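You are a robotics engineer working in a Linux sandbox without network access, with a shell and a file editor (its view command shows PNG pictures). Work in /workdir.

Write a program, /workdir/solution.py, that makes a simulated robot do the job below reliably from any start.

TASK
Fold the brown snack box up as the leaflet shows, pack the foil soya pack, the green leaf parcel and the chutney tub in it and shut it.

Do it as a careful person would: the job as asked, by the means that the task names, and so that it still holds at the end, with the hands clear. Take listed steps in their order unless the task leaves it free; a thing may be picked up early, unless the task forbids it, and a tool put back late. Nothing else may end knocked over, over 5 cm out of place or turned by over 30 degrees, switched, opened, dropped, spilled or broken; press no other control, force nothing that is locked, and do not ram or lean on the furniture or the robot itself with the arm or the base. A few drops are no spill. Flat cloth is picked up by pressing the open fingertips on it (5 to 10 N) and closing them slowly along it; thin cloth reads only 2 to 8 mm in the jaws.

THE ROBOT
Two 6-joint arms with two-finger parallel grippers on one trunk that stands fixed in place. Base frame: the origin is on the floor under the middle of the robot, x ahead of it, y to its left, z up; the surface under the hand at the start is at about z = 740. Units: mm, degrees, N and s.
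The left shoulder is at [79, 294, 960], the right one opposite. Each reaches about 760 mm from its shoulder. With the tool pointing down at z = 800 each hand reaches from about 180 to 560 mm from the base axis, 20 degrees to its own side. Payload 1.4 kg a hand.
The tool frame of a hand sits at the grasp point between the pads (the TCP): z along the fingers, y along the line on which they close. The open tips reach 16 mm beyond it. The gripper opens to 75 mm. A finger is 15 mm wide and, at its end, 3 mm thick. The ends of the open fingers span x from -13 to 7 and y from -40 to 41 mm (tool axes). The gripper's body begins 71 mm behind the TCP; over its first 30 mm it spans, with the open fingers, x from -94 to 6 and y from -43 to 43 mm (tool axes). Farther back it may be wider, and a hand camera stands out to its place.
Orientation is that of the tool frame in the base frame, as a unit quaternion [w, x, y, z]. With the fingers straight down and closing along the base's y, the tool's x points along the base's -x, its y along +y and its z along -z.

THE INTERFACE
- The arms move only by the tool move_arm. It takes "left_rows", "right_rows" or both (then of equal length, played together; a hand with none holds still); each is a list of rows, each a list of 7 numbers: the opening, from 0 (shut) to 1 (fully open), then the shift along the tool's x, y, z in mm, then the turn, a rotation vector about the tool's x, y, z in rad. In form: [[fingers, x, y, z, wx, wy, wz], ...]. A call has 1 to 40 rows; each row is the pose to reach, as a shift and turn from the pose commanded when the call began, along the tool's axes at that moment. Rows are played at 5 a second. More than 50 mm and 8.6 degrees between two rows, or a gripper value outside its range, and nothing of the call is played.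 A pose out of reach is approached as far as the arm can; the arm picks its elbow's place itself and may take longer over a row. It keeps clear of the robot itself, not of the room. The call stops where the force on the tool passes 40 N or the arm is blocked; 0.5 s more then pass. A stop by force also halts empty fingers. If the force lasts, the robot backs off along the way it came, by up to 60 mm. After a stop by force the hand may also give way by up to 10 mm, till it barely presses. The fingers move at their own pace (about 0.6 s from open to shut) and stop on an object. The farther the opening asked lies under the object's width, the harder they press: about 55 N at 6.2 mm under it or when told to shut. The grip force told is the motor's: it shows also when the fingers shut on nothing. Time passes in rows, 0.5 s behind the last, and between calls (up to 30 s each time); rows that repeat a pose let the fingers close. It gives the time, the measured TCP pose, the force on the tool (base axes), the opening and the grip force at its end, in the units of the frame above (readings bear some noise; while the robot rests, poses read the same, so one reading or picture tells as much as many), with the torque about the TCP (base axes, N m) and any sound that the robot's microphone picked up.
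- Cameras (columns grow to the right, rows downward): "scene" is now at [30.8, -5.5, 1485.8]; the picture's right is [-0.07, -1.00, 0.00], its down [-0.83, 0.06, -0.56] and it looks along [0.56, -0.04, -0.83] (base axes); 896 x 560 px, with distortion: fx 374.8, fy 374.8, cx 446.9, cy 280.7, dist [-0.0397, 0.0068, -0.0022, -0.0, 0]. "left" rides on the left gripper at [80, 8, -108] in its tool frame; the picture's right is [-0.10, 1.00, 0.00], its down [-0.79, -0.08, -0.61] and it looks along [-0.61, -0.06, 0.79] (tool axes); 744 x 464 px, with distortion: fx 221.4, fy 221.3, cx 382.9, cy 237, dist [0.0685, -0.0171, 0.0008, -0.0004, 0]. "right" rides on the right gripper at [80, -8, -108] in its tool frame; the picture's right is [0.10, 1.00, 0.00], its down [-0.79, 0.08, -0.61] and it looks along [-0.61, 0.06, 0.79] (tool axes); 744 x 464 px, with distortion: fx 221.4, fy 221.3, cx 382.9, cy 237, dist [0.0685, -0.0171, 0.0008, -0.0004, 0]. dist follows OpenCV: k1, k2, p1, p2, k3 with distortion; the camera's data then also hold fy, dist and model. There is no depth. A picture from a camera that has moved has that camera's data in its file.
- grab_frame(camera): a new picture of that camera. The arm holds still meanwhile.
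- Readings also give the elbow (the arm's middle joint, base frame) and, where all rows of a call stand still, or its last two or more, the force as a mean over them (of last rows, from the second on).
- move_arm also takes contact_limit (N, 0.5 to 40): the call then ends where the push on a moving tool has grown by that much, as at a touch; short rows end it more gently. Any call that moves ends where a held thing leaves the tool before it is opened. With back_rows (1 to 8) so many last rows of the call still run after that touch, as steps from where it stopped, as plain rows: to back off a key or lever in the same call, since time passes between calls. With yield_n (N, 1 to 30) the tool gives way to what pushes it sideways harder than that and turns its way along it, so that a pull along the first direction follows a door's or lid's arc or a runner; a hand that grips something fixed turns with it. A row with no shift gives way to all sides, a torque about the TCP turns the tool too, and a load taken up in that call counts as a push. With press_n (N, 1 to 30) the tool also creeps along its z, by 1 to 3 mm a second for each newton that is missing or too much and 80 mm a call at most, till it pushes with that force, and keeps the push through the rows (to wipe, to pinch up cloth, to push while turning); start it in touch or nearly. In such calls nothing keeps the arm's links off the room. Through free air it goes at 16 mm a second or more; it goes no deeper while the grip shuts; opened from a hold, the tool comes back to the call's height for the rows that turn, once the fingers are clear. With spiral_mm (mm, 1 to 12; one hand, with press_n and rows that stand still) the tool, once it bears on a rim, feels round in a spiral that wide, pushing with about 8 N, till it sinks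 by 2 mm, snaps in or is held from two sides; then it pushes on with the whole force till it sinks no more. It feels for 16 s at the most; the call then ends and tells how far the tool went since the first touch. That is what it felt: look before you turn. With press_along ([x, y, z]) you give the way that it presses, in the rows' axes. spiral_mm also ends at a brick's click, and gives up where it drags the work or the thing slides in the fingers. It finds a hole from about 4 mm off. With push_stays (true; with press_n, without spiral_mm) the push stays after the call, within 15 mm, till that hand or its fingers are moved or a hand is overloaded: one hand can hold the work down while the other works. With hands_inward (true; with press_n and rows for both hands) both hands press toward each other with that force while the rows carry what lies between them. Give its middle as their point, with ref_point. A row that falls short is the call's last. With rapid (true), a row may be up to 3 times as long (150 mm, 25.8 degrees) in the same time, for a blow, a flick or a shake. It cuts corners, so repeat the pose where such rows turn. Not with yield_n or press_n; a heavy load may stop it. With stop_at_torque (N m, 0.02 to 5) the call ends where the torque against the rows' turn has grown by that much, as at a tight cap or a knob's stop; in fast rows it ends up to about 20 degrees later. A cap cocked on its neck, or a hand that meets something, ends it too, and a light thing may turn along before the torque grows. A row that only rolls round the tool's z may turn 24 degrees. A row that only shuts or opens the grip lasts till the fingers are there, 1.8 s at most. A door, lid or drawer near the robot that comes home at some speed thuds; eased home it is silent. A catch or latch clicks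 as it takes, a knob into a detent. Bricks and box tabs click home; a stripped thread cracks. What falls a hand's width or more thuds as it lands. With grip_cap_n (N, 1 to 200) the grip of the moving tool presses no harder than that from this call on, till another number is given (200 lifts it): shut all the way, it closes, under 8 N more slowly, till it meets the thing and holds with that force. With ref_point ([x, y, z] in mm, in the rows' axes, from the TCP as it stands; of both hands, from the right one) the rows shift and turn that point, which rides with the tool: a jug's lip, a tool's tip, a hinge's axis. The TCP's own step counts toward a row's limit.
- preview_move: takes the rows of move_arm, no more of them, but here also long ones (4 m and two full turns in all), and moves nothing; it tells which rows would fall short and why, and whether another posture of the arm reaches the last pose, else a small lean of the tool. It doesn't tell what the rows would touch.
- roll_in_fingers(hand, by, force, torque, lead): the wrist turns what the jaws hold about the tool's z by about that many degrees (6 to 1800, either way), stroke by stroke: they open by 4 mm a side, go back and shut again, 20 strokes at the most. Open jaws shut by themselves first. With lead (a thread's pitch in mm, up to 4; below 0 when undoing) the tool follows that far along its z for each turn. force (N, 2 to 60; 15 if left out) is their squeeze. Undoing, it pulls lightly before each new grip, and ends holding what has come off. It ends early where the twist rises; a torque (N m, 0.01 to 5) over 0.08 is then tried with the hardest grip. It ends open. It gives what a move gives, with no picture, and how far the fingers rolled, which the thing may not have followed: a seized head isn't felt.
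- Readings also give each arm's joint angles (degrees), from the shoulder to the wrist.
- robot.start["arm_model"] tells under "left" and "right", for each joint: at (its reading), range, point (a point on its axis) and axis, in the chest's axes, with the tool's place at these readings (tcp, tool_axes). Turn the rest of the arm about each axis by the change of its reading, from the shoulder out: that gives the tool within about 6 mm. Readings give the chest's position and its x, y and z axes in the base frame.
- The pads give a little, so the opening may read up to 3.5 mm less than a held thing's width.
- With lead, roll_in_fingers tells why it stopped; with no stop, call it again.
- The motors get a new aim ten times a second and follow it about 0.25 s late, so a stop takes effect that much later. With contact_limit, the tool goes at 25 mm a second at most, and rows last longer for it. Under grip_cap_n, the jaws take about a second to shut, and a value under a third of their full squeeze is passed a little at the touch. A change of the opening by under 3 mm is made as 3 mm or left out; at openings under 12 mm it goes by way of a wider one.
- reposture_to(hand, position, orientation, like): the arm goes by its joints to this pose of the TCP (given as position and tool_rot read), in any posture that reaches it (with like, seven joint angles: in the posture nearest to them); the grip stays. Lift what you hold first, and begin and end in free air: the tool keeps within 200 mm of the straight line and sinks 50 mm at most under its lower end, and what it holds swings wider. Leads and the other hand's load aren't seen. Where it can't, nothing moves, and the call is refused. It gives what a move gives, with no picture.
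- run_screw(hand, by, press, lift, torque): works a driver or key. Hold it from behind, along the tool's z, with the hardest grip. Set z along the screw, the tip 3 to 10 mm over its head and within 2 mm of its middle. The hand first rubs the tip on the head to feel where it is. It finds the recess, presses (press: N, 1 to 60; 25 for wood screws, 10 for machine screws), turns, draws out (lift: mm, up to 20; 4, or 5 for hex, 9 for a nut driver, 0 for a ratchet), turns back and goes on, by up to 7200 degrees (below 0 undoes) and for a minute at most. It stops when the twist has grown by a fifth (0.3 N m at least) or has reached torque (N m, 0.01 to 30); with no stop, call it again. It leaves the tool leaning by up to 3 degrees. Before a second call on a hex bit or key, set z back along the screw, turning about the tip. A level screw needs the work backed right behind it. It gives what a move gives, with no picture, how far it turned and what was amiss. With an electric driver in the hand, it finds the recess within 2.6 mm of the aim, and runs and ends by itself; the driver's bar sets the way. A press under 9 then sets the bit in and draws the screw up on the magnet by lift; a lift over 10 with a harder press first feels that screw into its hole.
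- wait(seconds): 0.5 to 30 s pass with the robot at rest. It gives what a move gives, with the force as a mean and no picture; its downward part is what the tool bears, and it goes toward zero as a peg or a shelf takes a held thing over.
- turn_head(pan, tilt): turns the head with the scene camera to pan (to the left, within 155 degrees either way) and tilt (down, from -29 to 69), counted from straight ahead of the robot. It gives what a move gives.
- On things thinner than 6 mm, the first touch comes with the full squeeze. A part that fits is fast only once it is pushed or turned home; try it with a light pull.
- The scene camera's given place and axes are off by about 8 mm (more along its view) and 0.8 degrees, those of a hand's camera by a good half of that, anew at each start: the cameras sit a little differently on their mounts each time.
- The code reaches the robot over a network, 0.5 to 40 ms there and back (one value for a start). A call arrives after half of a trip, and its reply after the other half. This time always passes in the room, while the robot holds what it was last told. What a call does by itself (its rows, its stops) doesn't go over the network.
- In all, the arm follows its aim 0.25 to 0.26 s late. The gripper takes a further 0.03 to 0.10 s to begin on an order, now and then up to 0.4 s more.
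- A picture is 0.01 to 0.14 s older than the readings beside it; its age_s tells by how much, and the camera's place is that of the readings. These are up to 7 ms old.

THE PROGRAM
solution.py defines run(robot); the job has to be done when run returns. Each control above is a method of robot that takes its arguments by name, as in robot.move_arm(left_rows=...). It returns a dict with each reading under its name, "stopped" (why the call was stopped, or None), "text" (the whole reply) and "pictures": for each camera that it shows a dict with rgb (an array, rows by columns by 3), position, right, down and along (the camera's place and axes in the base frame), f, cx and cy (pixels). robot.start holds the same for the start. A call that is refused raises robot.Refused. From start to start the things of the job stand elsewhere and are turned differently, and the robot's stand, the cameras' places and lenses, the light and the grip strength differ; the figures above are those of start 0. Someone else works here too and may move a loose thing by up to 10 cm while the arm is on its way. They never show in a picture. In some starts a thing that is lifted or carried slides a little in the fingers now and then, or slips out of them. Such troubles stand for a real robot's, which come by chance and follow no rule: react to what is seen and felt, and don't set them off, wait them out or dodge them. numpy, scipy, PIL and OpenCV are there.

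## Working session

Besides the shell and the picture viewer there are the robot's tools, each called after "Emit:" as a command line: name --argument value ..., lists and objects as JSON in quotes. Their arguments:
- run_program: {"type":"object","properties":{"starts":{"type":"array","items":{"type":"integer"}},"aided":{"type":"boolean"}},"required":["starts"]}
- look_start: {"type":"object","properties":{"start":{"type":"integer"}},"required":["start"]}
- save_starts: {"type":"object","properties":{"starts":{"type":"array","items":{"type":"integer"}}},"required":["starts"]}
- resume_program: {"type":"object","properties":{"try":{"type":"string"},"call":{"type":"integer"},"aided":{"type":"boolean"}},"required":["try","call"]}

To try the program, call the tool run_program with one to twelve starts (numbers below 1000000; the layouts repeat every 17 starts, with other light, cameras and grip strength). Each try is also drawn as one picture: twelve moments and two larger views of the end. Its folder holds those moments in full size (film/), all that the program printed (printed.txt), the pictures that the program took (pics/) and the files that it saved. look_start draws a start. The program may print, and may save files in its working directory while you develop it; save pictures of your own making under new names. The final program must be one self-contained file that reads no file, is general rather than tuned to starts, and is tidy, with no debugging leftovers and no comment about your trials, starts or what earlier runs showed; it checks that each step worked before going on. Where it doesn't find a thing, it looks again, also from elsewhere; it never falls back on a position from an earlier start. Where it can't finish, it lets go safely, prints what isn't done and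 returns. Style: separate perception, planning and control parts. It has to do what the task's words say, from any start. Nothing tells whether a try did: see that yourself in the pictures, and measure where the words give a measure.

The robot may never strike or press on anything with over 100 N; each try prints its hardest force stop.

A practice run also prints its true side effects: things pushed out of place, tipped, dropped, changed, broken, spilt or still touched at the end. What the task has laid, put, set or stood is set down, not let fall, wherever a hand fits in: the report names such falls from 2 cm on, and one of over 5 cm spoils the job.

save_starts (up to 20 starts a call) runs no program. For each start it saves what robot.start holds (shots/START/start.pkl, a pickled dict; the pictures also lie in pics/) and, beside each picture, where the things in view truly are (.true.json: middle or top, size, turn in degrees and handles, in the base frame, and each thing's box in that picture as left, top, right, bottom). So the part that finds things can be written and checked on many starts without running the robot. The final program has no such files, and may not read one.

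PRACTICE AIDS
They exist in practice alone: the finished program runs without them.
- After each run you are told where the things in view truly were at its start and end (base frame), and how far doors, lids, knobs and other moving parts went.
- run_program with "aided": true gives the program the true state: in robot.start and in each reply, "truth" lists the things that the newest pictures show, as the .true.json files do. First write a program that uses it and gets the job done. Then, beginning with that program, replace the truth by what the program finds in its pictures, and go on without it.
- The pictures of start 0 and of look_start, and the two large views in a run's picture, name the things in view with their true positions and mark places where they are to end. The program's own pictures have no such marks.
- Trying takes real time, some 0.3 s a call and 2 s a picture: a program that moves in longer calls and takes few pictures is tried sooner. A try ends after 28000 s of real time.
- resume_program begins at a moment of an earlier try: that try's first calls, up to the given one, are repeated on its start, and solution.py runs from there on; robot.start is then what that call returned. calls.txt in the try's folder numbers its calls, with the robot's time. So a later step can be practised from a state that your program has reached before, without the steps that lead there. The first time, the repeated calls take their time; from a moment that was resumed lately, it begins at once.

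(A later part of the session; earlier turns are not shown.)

```bash
cd /workdir; ls; ls src dev; wc -l src/* dev/*.py; cat src/a_geometry.py
```

```text
dev
pics
runs
shots
solution.py
src
start0
dev:
L
S.py
build.py
cal.pkl
cal.py
cal2.py
cal3.pkl
cal3.py
cal4.py
dbg.py
e1.py
e2.py
e3.py
e4.py
e5.py
e6.py
fake.py
fing.py
lib0.py
log.pkl
maps.py
mont.py
outl.py
pnp.py
shots.pkl
t1.py
t2.py
t3.py
vis.py
x1.py
x2.py
x3.py
x4.py
x5.py

src:
a_geometry.py
b_perception.py
c_planning.py
d_control.py
e_job.py
  251 src/a_geometry.py
  191 src/b_perception.py
  225 src/c_planning.py
  156 src/d_control.py
  188 src/e_job.py
    6 dev/S.py
   10 dev/build.py
   24 dev/cal.py
   25 dev/cal2.py
   21 dev/cal3.py
   47 dev/cal4.py
   63 dev/dbg.py
   37 dev/e1.py
   24 dev/e2.py
   43 dev/e3.py
   26 dev/e4.py
   15 dev/e5.py
   29 dev/e6.py
   61 dev/fake.py
   34 dev/fing.py
  116 dev/lib0.py
   21 dev/maps.py
   21 dev/mont.py
   17 dev/outl.py
   62 dev/pnp.py
   31 dev/t1.py
   42 dev/t2.py
   22 dev/t3.py
    9 dev/vis.py
   45 dev/x1.py
   10 dev/x2.py
   28 dev/x3.py
   41 dev/x4.py
   16 dev/x5.py
 1957 total
"""Fold a snack box from its flat blank, pack three items in it and shut it.

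The file has five parts: geometry (poses, the arms, the box), perception, planning, control and
the job itself. Units are mm, degrees and N.
"""
import cv2
import numpy as np
from scipy.ndimage import map_coordinates
from scipy.spatial.transform import Rotation

# ======================================================================================
# Geometry: poses, arm kinematics and the model of the box
# ======================================================================================

X, Y, Z = np.eye(3)
HANDS = ("left", "right")
SIDE = {"left": 1, "right": -1}
TABLE_Z = 740.0
JAW_SPAN = 75.0
TIP_LENGTH = 16.0


class Failed(Exception):
    """A step of the job could not be done."""


def unit(vectors):
    vectors = np.asarray(vectors, float)
    return vectors / (np.linalg.norm(vectors, axis=-1, keepdims=True) + 1e-12)


def sin(degrees):
    return np.sin(np.radians(degrees))


def cos(degrees):
    return np.cos(np.radians(degrees))


def atan2(y, x):
    return np.degrees(np.arctan2(y, x))


def wrap(degrees, period=360):
    return (degrees + period / 2) % period - period / 2


def rotation(axis, degrees=1.0):
    return cv2.Rodrigues(np.radians(np.asarray(axis, float) * degrees))[0]


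class Pose:
    """A rigid transform. Calling it maps points; `@` composes."""

    def __init__(self, p=(0, 0, 0), R=None):
        self.p = np.array(p, float)
        self.R = np.eye(3) if R is None else R

    def __call__(self, points):
        return np.asarray(points, float) @ self.R.T + self.p

    def __matmul__(self, other):
        return Pose(self(other.p), self.R @ other.R)

    def inverse(self):
        return Pose(-self.R.T @ self.p, self.R.T)

    def shifted(self, shift):
        return Pose(self.p + shift, self.R)

    def nudged(self, step):
        """This pose after a shift and a turn along its own axes."""
        return self @ Pose(step[:3], rotation(step[3:]))

    def step_to(self, other):
        turn = Rotation.from_matrix(self.R.T @ other.R).as_rotvec()
        return np.r_[self.R.T @ (other.p - self.p), np.degrees(turn)]

    @property
    def yaw(self):
        return atan2(self.R[1, 0], self.R[0, 0])


def on_table(x, y, yaw):
    return Pose((x, y, TABLE_Z), rotation(Z, yaw))


def turn_about(point, axis, degrees):
    R = rotation(axis, degrees)
    return Pose(point - R @ np.asarray(point, float), R)


# ---- the arms ----

JOINT_RANGE = np.array([[-148, 173], [-88, 118], [2, 175], [-88, 88], [2, 178], [-118, 118]])
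JOINT_STIFFNESS = np.array([80, 80, 80, 10, 10, 10.0])  # N m / rad
UPPER_ARM, FOREARM, WRIST_LINK, ELBOW_BEND = 264.0, 252.2, 74.0, 13.77
WRIST_IN_TOOL = np.array([-44.0, 0.0, -166.3])


def arm_root(hand):
    return np.array([60.0, 300.0 * SIDE[hand], 960.0])


def arm_chain(hand, q):
    """The tool's pose, and a point on and the direction of each joint's axis."""
    side = SIDE[hand]
    radial = np.array([cos(q[0]), -side * sin(q[0]), 0])
    lateral = np.array([-radial[1], radial[0], 0])

    def link(pitch):
        return radial * sin(pitch) + Z * cos(pitch)

    root = arm_root(hand)
    shoulder = root + 20 * radial
    elbow = shoulder + UPPER_ARM * link(q[1])
    knuckle = elbow + FOREARM * link(q[1] + q[2] - ELBOW_BEND)
    ahead, across = link(q[1:4].sum()), link(q[1:4].sum() + 90)
    wrist = knuckle + WRIST_LINK * ahead
    R = np.stack([across, lateral, ahead], 1) @ rotation(X, -side * (q[4] - 90)) @ rotation(Z, -side * q[5])
    points = np.array([root, shoulder, elbow, knuckle, wrist, wrist])
    axes = np.array([-side * Z, lateral, lateral, lateral, -side * across, -side * R[:, 2]])
    return Pose(wrist - R @ WRIST_IN_TOOL, R), points, axes


def arm_joints(hand, tool):
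    """The joint angles for a tool pose, and how far they stay inside the arm's limits."""
    side = SIDE[hand]
    wrist = tool(WRIST_IN_TOOL) - arm_root(hand)
    radial = unit(wrist * [1, 1, 0])
    lateral = np.array([-radial[1], radial[0], 0])
    fingers = tool.R[:, 2]
    pitch = atan2(fingers @ radial, fingers[2]) % 360
    reach = wrist @ radial - WRIST_LINK * sin(pitch) - 20
    height = wrist[2] - WRIST_LINK * cos(pitch)
    slack = UPPER_ARM + FOREARM - np.hypot(reach, height)
    span = np.clip(np.hypot(reach, height), 20, UPPER_ARM + FOREARM - 1e-6)
    at_shoulder = np.degrees(np.arccos((UPPER_ARM**2 + span**2 - FOREARM**2) / (2 * UPPER_ARM * span)))
    at_elbow = np.degrees(np.arccos((UPPER_ARM**2 + FOREARM**2 - span**2) / (2 * UPPER_ARM * FOREARM)))
    shoulder, elbow = 90 - atan2(height, reach) - at_shoulder, ELBOW_BEND + 180 - at_elbow
    across = tool.R.T @ (radial * cos(pitch) - Z * sin(pitch))
    q = np.array([-side * atan2(radial[1], radial[0]), shoulder, elbow, pitch - shoulder - elbow,
                  90 + side * np.degrees(np.arcsin(np.clip(fingers @ lateral, -1, 1))),
                  side * atan2(across[1], across[0])])
    return q, min(np.min(q - JOINT_RANGE[:, 0]), np.min(JOINT_RANGE[:, 1] - q), slack / 2)


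def arm_jacobian(hand, q, point):
    """Velocity (m) and spin (rad) of a point of the tool for each radian of each joint."""
    _, points, axes = arm_chain(hand, q)
    return np.hstack([np.cross(axes, (point - points) / 1000), axes]).T


# ---- the box ----
# Its frame lies on the table under the middle of the base: u across the box toward its left side,
# v toward the front wall, z up.

CARD = 3.0
SIDE_U, SIDE_EDGE, EAR_V, EAR_END = 86.7, 139.1, 88.0, 148.1
WALL_V, WALL_TOP_V, INNER_V, INNER_END = 91.5, 144.5, 151.5, 202.5
LID_V, FLAP_V, FLAP_END, WING_U, WING_EDGE = -145.0, -317.5, -361.3, 82.0, 126.7

HALF_OUTLINE = [(30.5, 202.4), (32, 205.4), (62, 205.4), (63.5, 202.4), (80.9, 202.4), (83.7, 151.5),
                (89.5, 148.1), (127.3, 148.1), (137.3, 128), (137.3, 89), (139.1, 88), (139.1, -88), (137.2, -89),
                (137.2, -128), (127.3, -148.1), (100, -148.1), (90, -149), (98.9, -158.1), (109, -169),
                (119, -184.7), (126.7, -200.3), (126.7, -292.8), (84.1, -309.4), (76.9, -317.4), (65.4, -361.3)]
OUTLINE = np.array(HALF_OUTLINE + [(-u, v) for u, v in HALF_OUTLINE[::-1]], float)


def outline_samples(spacing=4.0):
    """Points along the straight stretches of the blank's outline, with their outward normals."""
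    points, normals = [], []
    for a, b in zip(OUTLINE, np.roll(OUTLINE, -1, 0)):
        length, along = np.linalg.norm(b - a), unit(b - a)
        if length > 14:
            for s in np.linspace(3, length - 3, int(length / spacing)):
                points.append([*(a + s * along), 0])
                normals.append([-along[1], along[0], 0])
    return np.array(points), np.array(normals)


class Panel:
    """A flat part of the blank that turns about a crease on its parent."""

    def __init__(self, parent, crease, heading, corners):
        self.parent = parent
        self.crease = Pose((*crease, 0), rotation(Z, heading))  # x leads out along the unfolded panel
        self.corners = np.array([(u, v, CARD / 2) for u, v in corners], float)
        self.length = self.crease.inverse()(self.corners)[:, 0].max()
        normals = unit(np.cross(np.roll(self.corners, -1, 0) - self.corners, Z))
        self.normals = normals * np.sign(np.sum(normals * (self.corners - self.corners.mean(0)), 1))[:, None]

    def beyond_edge(self, points):
        """How far points of the flat blank lie outside this panel; below 0 inside."""
        return np.max(points @ self.normals.T - np.sum(self.corners * self.normals, 1), -1)


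def make_panels():
    def strip(v0, half0, v1, half1):
        return [(half0, v0), (half1, v1), (-half1, v1), (-half0, v0)]

    panels = {
        "base": Panel(None, (0, 0), 0, strip(-WALL_V, SIDE_U, WALL_V, SIDE_U)),
        "front wall": Panel("base", (0, WALL_V), 90, strip(WALL_V, 88, WALL_TOP_V, 88)),
        "wall top": Panel("front wall", (0, WALL_TOP_V), 90, strip(WALL_TOP_V, 84, INNER_V, 84)),
        "inner wall": Panel("wall top", (0, INNER_V), 90, strip(INNER_V, 83.7, INNER_END, 81)),
        "back wall": Panel("base", (0, -WALL_V), -90, strip(-WALL_V, 86.7, LID_V, 86.7)),
        "lid": Panel("back wall", (0, LID_V), -90, strip(LID_V, WING_U, FLAP_V, WING_U)),
        "flap": Panel("lid", (0, FLAP_V), -90, strip(FLAP_V, 77, FLAP_END, 65.4)),
    }
    wing = [(WING_U, -150), (99, -158), (119, -185), (WING_EDGE, -200), (WING_EDGE, -293), (WING_U, -310)]
    ear = [(89.5, EAR_V), (137.3, EAR_V), (137.3, 128), (127.3, EAR_END), (89.5, EAR_END)]
    for name, sign in (("left", 1), ("right", -1)):
        heading = 90 - 90 * sign
        side = [(SIDE_U, EAR_V), (SIDE_EDGE, EAR_V), (SIDE_EDGE, -EAR_V), (SIDE_U, -EAR_V)]
        panels[name + " side"] = Panel("base", (sign * SIDE_U, 0), heading, np.multiply(side, [sign, 1]))
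        panels[name + " wing"] = Panel("lid", (sign * WING_U, -246), heading, np.multiply(wing, [sign, 1]))
        for end, way in (("front", 1), ("back", -1)):
            panels[f"{name} {end} ear"] = Panel(name + " side", (sign * 113.4, way * EAR_V), 90 * way,
                                                np.multiply(ear, [sign, way]))
    return panels


PANELS = make_panels()


class Box:
    """Where the box lies and how far each of its creases is folded."""

    def __init__(self, pose, angles=None):
        self.pose = pose
        self.angles = {**dict.fromkeys(PANELS, 0.0), **(angles or {})}
        self.placements = {"base": pose}

    def folded(self, angles):
        return Box(self.pose, {**self.angles, **angles})

    def placement(self, name):
        """Maps points of the flat blank on this panel to where they are now."""
        if name not in self.placements:
            panel = PANELS[name]
            fold = turn_about(panel.crease(CARD / 2 * Z), -panel.crease.R[:, 1], self.angles[name])
            self.placements[name] = self.placement(panel.parent) @ fold
        return self.placements[name]

    def crease(self, name, along=0.0):
        """The frame of a panel's crease, fixed to its parent: x outward, y along it, z to the inside."""
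        return self.placement(PANELS[name].parent) @ PANELS[name].crease @ Pose(along * Y)

    def corners(self, name):
        return self.placement(name)(PANELS[name].corners)
```

```bash
cd /workdir; cat src/b_perception.py src/c_planning.py
```

```text
# ======================================================================================
# Perception
# ======================================================================================

class Picture:
    """A camera picture with its lens model and the pose that the robot gives for it."""

    def __init__(self, data):
        self.rgb = np.asarray(data["rgb"])
        self.focal = np.array([data["f"], data.get("fy", data["f"])], float)
        self.centre = np.array([data["cx"], data["cy"]], float)
        self.dist = np.array(data.get("dist", np.zeros(5)), float)
        axes = np.array([data["right"], data["down"], data["along"]], float).T
        self.given = Pose(data["position"], Rotation.from_matrix(axes).as_matrix())
        self.smooth = cv2.GaussianBlur(self.rgb.astype(np.float32), (0, 0), 0.7)
        red, green = self.smooth[..., 0], self.smooth[..., 1]
        self.warmth = (red - green) / (red + green + 20)  # above 0 on card, below 0 on the table

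    def project(self, camera, points):
        """The pixels of points; those that are not in front of the camera land far outside."""
        local = (np.asarray(points, float) - camera.p) @ camera.R
        in_front = local[..., 2] > 0.42 * np.linalg.norm(local, axis=-1)
        depth = np.where(in_front, local[..., 2], np.inf)
        x, y = local[..., 0] / depth, local[..., 1] / depth
        k1, k2, p1, p2, k3 = self.dist
        r2 = x * x + y * y
        scale = 1 + r2 * (k1 + r2 * (k2 + r2 * k3))
        bent = np.stack([x * scale + 2 * p1 * x * y + p2 * (r2 + 2 * x * x),
                         y * scale + p1 * (r2 + 2 * y * y) + 2 * p2 * x * y], -1)
        return np.where(in_front[..., None], bent * self.focal + self.centre, -1000.0)

    def image_normals(self, camera, points, along, outward):
        """Pixels of edge points, and the directions in the picture that lead out across the edge."""
        pixels = self.project(camera, points)
        tangent = unit(self.project(camera, points + along) - pixels)
        normal = self.project(camera, points + outward) - pixels
        return pixels, unit(normal - tangent * np.sum(normal * tangent, 1, keepdims=True))


def sample(image, pixels, order=1):
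    return map_coordinates(image, [pixels[..., 1], pixels[..., 0]], order=order, cval=0)


def robust_fit(residuals, x, prior, scale, rounds=4):
    """Gauss-Newton with Cauchy weights and a zero-mean prior. Gives the fit and its covariance."""
    x = np.array(x, float)
    stiffness = np.diag(1 / np.square(np.asarray(prior, float)))
    for _ in range(rounds):
        r = residuals(x)
        J = np.stack([(residuals(x + step) - r) / 0.01 for step in np.eye(len(x)) * 0.01], 1)
        weighted = J / (1 + (r / scale)**2)[:, None]
        covariance = np.linalg.inv(weighted.T @ J + stiffness)
        x -= covariance @ (weighted.T @ r + stiffness @ x)
    return x, covariance


def card_edges(picture, pixels, normals, reach):
    """Where card gives way to table along each normal, and whether it does."""
    steps = np.arange(-reach - 3, reach + 3.1, 0.5)
    lines = sample(picture.warmth, pixels[:, None] + normals[:, None] * steps[:, None])
    inner, outer = lines[:, :-12], lines[:, 12:]
    fall = np.where((inner > 0.03) & (outer < -0.04), lines[:, 4:-8] - lines[:, 8:-4], 0)
    rows, best = np.arange(len(pixels)), fall.argmax(1)
    inner, outer = inner[rows, best, None], outer[rows, best, None]
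    cover = np.clip((lines[rows[:, None], best[:, None] + np.arange(13)] - outer) / (inner - outer + 1e-9), 0, 1)
    offset = steps[best] + (cover.sum(1) - 0.5) / 2
    return pixels + normals * offset[:, None], fall[rows, best] > 0.04


def locate_camera(picture, guess, prior=(20, 20, 20, 6, 6, 6), reaches=(26, 16, 8, 4, 3, 2)):
    """A camera's pose in the frame of the flat blank and its covariance, or None."""
    points, outward = outline_samples()
    points[:, 2] = CARD * (np.sum((guess.p - points) * outward, 1) < 0)
    x = np.zeros(6)
    for reach in reaches:
        pixels, normals = picture.image_normals(guess.nudged(x), points, np.cross(Z, outward), outward)
        edges, found = card_edges(picture, pixels, normals, reach)
        if found.sum() < 60:
            return None

        def misses(x):
            return np.sum((picture.project(guess.nudged(x), points[found]) - edges[found]) * normals[found], 1)

        x, covariance = robust_fit(misses, x, prior, 0.3 + reach / 8)
    if np.mean(np.abs(misses(x)) < 1) < 0.75:
        return None
    return guess.nudged(x), covariance


def locate_mount(pictures, guess):
    """A hand camera's true pose in its tool frame, from the outline of the open fingers."""
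    corners = np.array([(6, 56.6, -35), (6, 44.6, -4), (6, 42.1, 15), (7.6, 38.3, 16), (7.6, 39.7, 16),
                        (7.6, 37.5, 16), (-5.7, 37.5, 16), (-31.2, 37.5, -20)]) - [1.5, 0, 0.8]
    points, along = [], []
    for side in (1, -1):
        finger = corners * [1, side, 1]
        for a, b, count in ((0, 1, 8), (1, 2, 8), (4, 3, 3), (5, 6, 5), (6, 7, 12)):
            points += [finger[a] + t * (finger[b] - finger[a]) for t in np.linspace(0.2, 0.8, count)]
            along += [side * unit(finger[b] - finger[a])] * count
    points, along = np.array(points), np.array(along)
    picture = pictures[0]
    brightness = np.mean([p.smooth.max(2) for p in pictures], 0)
    x = np.zeros(6)
    for reach in (22, 14, 8, 4, 3):
        pixels = picture.project(guess.nudged(x), points)
        normals = unit(picture.project(guess.nudged(x), points + along) - pixels)[:, ::-1] * [-1, 1]
        steps = np.arange(-reach, reach + 0.1, 0.25)
        lines = sample(brightness, pixels[:, None] + normals[:, None] * steps[:, None], order=3)
        edges = pixels + normals * steps[np.gradient(lines, axis=1).argmax(1), None]
        x, _ = robust_fit(lambda x: 2 * np.sum((picture.project(guess.nudged(x), points) - edges) * normals, 1),
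                          x, [5, 5, 5, 0.4, 0.4, 0.4], reach / 2)
    return guess.nudged(x)


class ArmCalibration:
    """Tells where a tool truly is from where its motors read it.

    The model has an offset for each joint, an error of the arm's root, give under the arm's own
    weight and a correction of the camera's mount. It is fitted to views of the flat blank.
    """

    PRIOR = np.r_[[2.5] * 6, 16, 10, 2, 0.4, 1.0, 1.0, 0.7, 6.0, [1.2] * 3, [0.2] * 3]
    SCATTER = np.diag(np.square([0.7, 0.7, 0.7, 0.15, 0.15, 0.15]))

    def __init__(self, hand):
        self.hand = hand
        self.params = np.zeros(len(self.PRIOR))
        self.mount = None
        self.views = []

    def true_pose(self, q, params=None):
        params = self.params if params is None else params
        tool, points, axes = arm_chain(self.hand, q)
        weight = -np.cross(axes, tool([-25, 0, -100]) - points)[:, 2] / 1000
        tool = arm_chain(self.hand, q + params[:6] + weight * np.repeat(params[12:14], 3))[0]
        root = Pose(arm_root(self.hand))
        return root.nudged(params[6:12]) @ root.inverse() @ tool

    def joints_for(self, tool):
        """The readings at which the tool is truly at this pose."""
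        root = Pose(arm_root(self.hand))
        q = arm_joints(self.hand, root @ root.nudged(self.params[6:12]).inverse() @ tool)[0] - self.params[:6]
        read, points, axes = arm_chain(self.hand, q)
        weight = -np.cross(axes, read([-25, 0, -100]) - points)[:, 2] / 1000
        return q - weight * np.repeat(self.params[12:14], 3)

    def camera(self, q, params=None):
        params = self.params if params is None else params
        return self.true_pose(q, params) @ self.mount.nudged(params[14:])

    def add_view(self, q, camera, covariance):
        whitening = np.linalg.inv(np.linalg.cholesky(0.25 * covariance + self.SCATTER))
        self.views.append((q, camera, whitening))

        def misses(params):
            return np.concatenate([w @ seen.step_to(self.camera(at, params)) for at, seen, w in self.views])

        for scale in (100, 3):
            self.params, _ = robust_fit(misses, self.params, self.PRIOR, scale, rounds=1)


MAP_STEP = 4.0
MAP_X, MAP_Y = np.arange(40, 900, MAP_STEP), np.arange(-800, 640, MAP_STEP)
MAP_POINTS = np.stack(np.meshgrid(MAP_X, MAP_Y, [TABLE_Z], indexing="ij"), -1)[:, :, 0]


def map_cells(points):
    """Rows and columns of points in the map of the table."""
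    return (np.asarray(points, float)[..., :2] - [MAP_X[0], MAP_Y[0]]) / MAP_STEP


def match_blank(picture, camera):
    """The rough pose of the flat blank, by matching its shape to a view from above; or None."""
    pixels = picture.project(camera, MAP_POINTS)
    warmth, lit = sample(picture.warmth, pixels), sample(picture.smooth.max(2), pixels) > 45
    card = ((warmth > 0.055) & (warmth < 0.25) & lit).astype(np.float32)
    table = ((warmth < -0.04) & lit).astype(np.float32)
    radius, best = 104, (0.5, None)
    for yaw in range(-180, 180, 3):
        corners = on_table(0, 0, yaw)(np.c_[OUTLINE, np.zeros(len(OUTLINE))])[:, 1::-1] / MAP_STEP + radius
        shape = cv2.fillPoly(np.zeros((2 * radius + 1,) * 2, np.float32), [np.round(corners).astype(np.int32)], 1)
        rim = cv2.dilate(shape, np.ones((11, 11))) - shape
        inside = cv2.filter2D(card - table, -1, shape / shape.sum(), borderType=cv2.BORDER_CONSTANT)
        around = cv2.filter2D(table - card, -1, rim / rim.sum(), borderType=cv2.BORDER_CONSTANT)
        score = (inside + around) / 2
        row, column = np.unravel_index(score.argmax(), score.shape)
        if score.max() > best[0]:
            best = (score.max(), on_table(MAP_X[row], MAP_Y[column], yaw))
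    return best[1]


# ======================================================================================
# Planning
# ======================================================================================

FINGERS_DOWN = np.diag([-1.0, 1.0, -1.0])
TIP = np.array([0.0, 0.0, TIP_LENGTH])


def attitude(yaw, lean=0.0, toward=0.0):
    """Fingers down, turned by yaw, with the wrist leaning toward a compass direction.

    At yaw 0 the jaws close along y, the camera is on the -x side and the gripper's body on +x.
    """
    return rotation([-sin(toward), cos(toward), 0], lean) @ rotation(Z, yaw) @ FINGERS_DOWN


class Aim:
    """Where a point of the tool is to be, how the tool stands, its opening and what it exerts there."""

    def __init__(self, place, R, opening=0.0, force=(0, 0, 0), point=TIP, moment=(0, 0, 0)):
        self.place, self.R, self.opening = np.array(place, float), R, opening
        self.force, self.point, self.moment = np.array(force, float), np.array(point, float), np.array(moment, float)

    @property
    def tool(self):
        return Pose(self.place - self.R @ self.point, self.R)

    def but(self, **changes):
        return Aim(**{**vars(self), **changes})

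    def shifted(self, shift, **changes):
        return self.but(place=self.place + shift, **changes)

    def relaxed(self, **changes):
        return self.but(force=(0, 0, 0), moment=(0, 0, 0), **changes)

    def backed(self, distance, **changes):
        return self.relaxed().shifted(-distance * self.R[:, 2], **changes)

    def within(self, frame):
        """This aim, given in a frame, as seen from outside that frame."""
        return Aim(frame(self.place), frame.R @ self.R, self.opening, frame.R @ self.force, self.point,
                   frame.R @ self.moment)

    def toward(self, other, share):
        turn = Pose(R=self.R).step_to(Pose(R=other.R))[3:]
        start = self.tool(other.point)
        return Aim(start + share * (other.place - start), self.R @ rotation(turn, share), other.opening,
                   self.force + share * (other.force - self.force), other.point,
                   self.moment + share * (other.moment - self.moment))


def parking(hand):
    return Aim((230, 430 * SIDE[hand], 964), attitude(25 * SIDE[hand]), JAW_SPAN)


def ball_row(start, end, count):
    return np.linspace(np.array(start, float), np.array(end, float), count)


FINGER_BALLS = np.vstack([ball_row([0, 1.5, 12, 4], [-8, 15, -58, 15], 7),
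                          ball_row([-20, 4, -10, 5], [-75, 12, -60, 14], 5), [[-42, 14, -58, 15]]])
BODY_BALLS = np.vstack([[[x, y, -86, 19] for x in (-12, -44, -76) for y in (-26, 0, 26)],
                        ball_row([-44, 0, -120, 34], [-44, 0, -180, 34], 3),
                        ball_row([0, 0, -125, 10], [70, 0, -120, 10], 4), [[88, 0, -118, 27]]])
FINGERS = 2 * len(FINGER_BALLS)


def arm_balls(hand, aim):
    """Balls (centre and radius) that cover the fingers, the gripper, its camera and the arm."""
    tool = aim.tool
    finger = FINGER_BALLS + [0, aim.opening / 2, 0, 0]
    balls = np.vstack([finger, finger * [1, -1, 1, 1], BODY_BALLS])
    balls[:, :3] = tool(balls[:, :3])
    _, (_, shoulder, elbow, knuckle, wrist, _), axes = arm_chain(hand, arm_joints(hand, tool)[0])
    hump = elbow + 55 * unit(np.cross(knuckle - elbow, axes[1]))
    motor = wrist + 45 * unit(np.cross(wrist - knuckle, axes[1]))
    return np.vstack([balls, ball_row([*knuckle, 42], [*motor, 36], 3), ball_row([*hump, 45], [*knuckle, 40], 6),
                      ball_row([*shoulder, 45], [*elbow, 50], 5)])


def gap_between(first, second):
    return np.min(np.linalg.norm(first[:, None, :3] - second[:, :3], axis=2) - first[:, 3:] - second[:, 3])


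def block_gap(balls, pose, half_sizes):
    outside = np.abs(pose.inverse()(balls[:, :3])) - half_sizes
    return np.min(np.linalg.norm(np.maximum(outside, 0), axis=1) + np.minimum(outside.max(1), 0) - balls[:, 3])


def panel_gap(balls, box, name):
    local = box.placement(name).inverse()(balls[:, :3])
    beside = np.maximum(PANELS[name].beyond_edge(local), 0)
    return np.min(np.hypot(beside, local[:, 2] - CARD / 2) - CARD / 2 - balls[:, 3])


class Room:
    """What an arm has to keep clear of. Clearances are in mm beyond a safe distance."""

    PLATE = (Pose((-50, 0, 888)), (200, 700, 10))

    def __init__(self, box=None, blocks=(), other_arm=None):
        self.box, self.blocks, self.other_arm = box, list(blocks), other_arm

    def clearance(self, hand, aim, angles=None, touching=None):
        """With `touching`, the fingers may be on the table, on flat card and on the named panels."""
        reach = 2 * (arm_joints(hand, aim.tool)[1] - 7)
        if reach < -10:
            return reach - 100
        balls = arm_balls(hand, aim)
        body = balls if touching is None else balls[FINGERS:]
        gaps = [reach, block_gap(balls[:-5], *self.PLATE) - 18, np.min(body[:, 2] - body[:, 3]) - TABLE_Z - CARD]
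        gaps += [block_gap(balls, *block) for block in self.blocks]
        if self.other_arm is not None:
            gaps.append(gap_between(balls, self.other_arm) - 25)
        if self.box is not None:
            box = self.box.folded(angles) if angles else self.box
            gaps += [panel_gap(body if name in (touching or ()) else balls, box, name) for name in PANELS
                     if box.corners(name)[:, 2].max() > TABLE_Z + 8]
        return min(gaps)

    def best(self, options, wanted=12.0):
        """Of (cost, hand, steps, result), the result with the most room for its cost.

        Each step holds the arguments of `clearance` after the hand. Gives None if nothing fits.
        """
        best = (-np.inf, None)
        for cost, hand, steps, result in sorted(options, key=lambda option: option[0]):
            room = wanted
            for step in steps:
                if room < 0 or room - cost <= best[0]:
                    break
                room = min(room, self.clearance(hand, *step))
            if room >= 0 and room - cost > best[0]:
                best = (room - cost, result)
        return best[1]


def plan_swing(hand, start, end):
    """A path on which all joints turn evenly, lifted where it would sag below a straight line."""
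    first, last = arm_joints(hand, start.tool)[0], arm_joints(hand, end.tool)[0]
    count = 2 + int(np.max(np.abs(last - first) / [5, 5, 6, 8, 8, 8]))
    path = []
    for share in np.arange(1, count) / count:
        tool = arm_chain(hand, first + share * (last - first))[0]
        sag = max(0, (1 - share) * start.tool.p[2] + share * end.tool.p[2] - tool.p[2])
        path.append(Aim(tool(TIP) + sag * Z, tool.R, end.opening))
    return path + [end]


def plan_transit(hand, start, end, room):
    """A free path between two aims: direct, or by way of a pose that is higher up or farther out."""
    needed = min(room.clearance(hand, start), room.clearance(hand, end), 15) - 8
    direct = plan_swing(hand, start, end)
    generator, best = np.random.default_rng(0), (-np.inf, None)
    for attempt in range(120):
        path = direct
        if attempt:
            spread = min(1.0, 0.3 + attempt / 30)
            ways = [direct[len(direct) // 2]] if attempt % 2 else [start.relaxed(opening=end.opening), end]
            ways = [way.shifted(spread * generator.uniform([-60, -90, 0], [110, 90, 130])) for way in ways]
            ways = [way.but(R=rotation(Y, -spread * generator.uniform(0, 30)) @ way.R) for way in ways]
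            if min(room.clearance(hand, way) for way in ways) < needed:
                continue
            path = [aim for a, b in zip([start] + ways, ways + [end]) for aim in plan_swing(hand, a, b)]
        gap = np.inf
        for aim in path:
            gap = min(gap, room.clearance(hand, aim))
            if gap <= best[0]:
                break
        if gap >= needed:
            return path
        if gap > best[0]:
            best = (gap, path)
    if best[0] < min(needed, 0) - 4:
        raise Failed(f"there is no free way for the {hand} hand")
    return best[1]


class Grip:
    """A way for a hand to stand across a crease: jaws closing across it, wrist tilted along it."""

    def __init__(self, hand, name, yaw, tilt, along):
        self.hand, self.name, self.yaw, self.tilt, self.along = hand, name, yaw, tilt, along
        self.inner = np.sign(yaw)  # the side of the tool on which the inner finger is
        self.cost = abs(tilt) / 6 + abs(along) / 20

    def aim(self, box, place, angle, opening, force=(0, 0, 0), point=TIP, moment=0.0):
        """An aim in the crease's frame, with the jaws' faces parallel to a panel at `angle`."""
        R = rotation(Y, 90 - angle) @ rotation(X, self.tilt) @ attitude(self.yaw)
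        return Aim((place[0], 0, place[1]), R, opening, force, point, -moment * Y).within(box.crease(self.name, self.along))

    def tip(self, offset=0.0):
        """The lowest corner of the fingers' ends, `offset` toward the inner finger."""
        return np.array([6.0 * np.sign(self.tilt * self.yaw), self.inner * offset, TIP_LENGTH])

    def pinch(self, box, angle, radius, opening=0.0, press=0.0, moment=0.0):
        return self.aim(box, (radius * cos(angle), CARD / 2 + radius * sin(angle)), angle, opening, (0, 0, -press),
                        moment=moment)


def grips(name, hands=HANDS, tilts=(0,), alongs=(0,)):
    return [Grip(hand, name, yaw, tilt, along) for hand in hands for yaw in (90, -90) for tilt in tilts
            for along in alongs]


def plan_views(hand, blank, count, allowed):
    """Varied poses from which a hand's camera sees much of the flat blank's outline."""
    outline = blank(outline_samples(12.0)[0])
    generator, views = np.random.default_rng(0), []
    for _ in range(4000):
        place = generator.uniform([250, -330, 810], [580, 330, 900])
        aim = Aim(place, attitude(*generator.uniform([-170, 0, 0], [170, 50, 360])), JAW_SPAN)
        q, margin = arm_joints(hand, aim.tool)
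        sight = unit(aim.tool.inverse()(outline) - [80, 0, -108])
        seen = (sight @ [-0.61, 0, 0.79] > 0.62) & (sight @ [0.79, 0, 0.61] > -0.1) & (sight[:, 0] < 0.08)
        if margin > 12 and seen.mean() > 0.5 and np.linalg.norm(place - blank([0, -40, 0])) < 330 and allowed(hand, aim):
            views.append((q, aim))
    chosen = views[:1]
    while len(chosen) < min(count, len(views)):
        chosen.append(max(views, key=lambda view: min(np.linalg.norm((view[0] - q) * [3, 1, 1, 1, 1.5, 0.5])
                                                      for q, _ in chosen)))
    return [aim for _, aim in sorted(chosen, key=lambda view: -view[0][5])]
```

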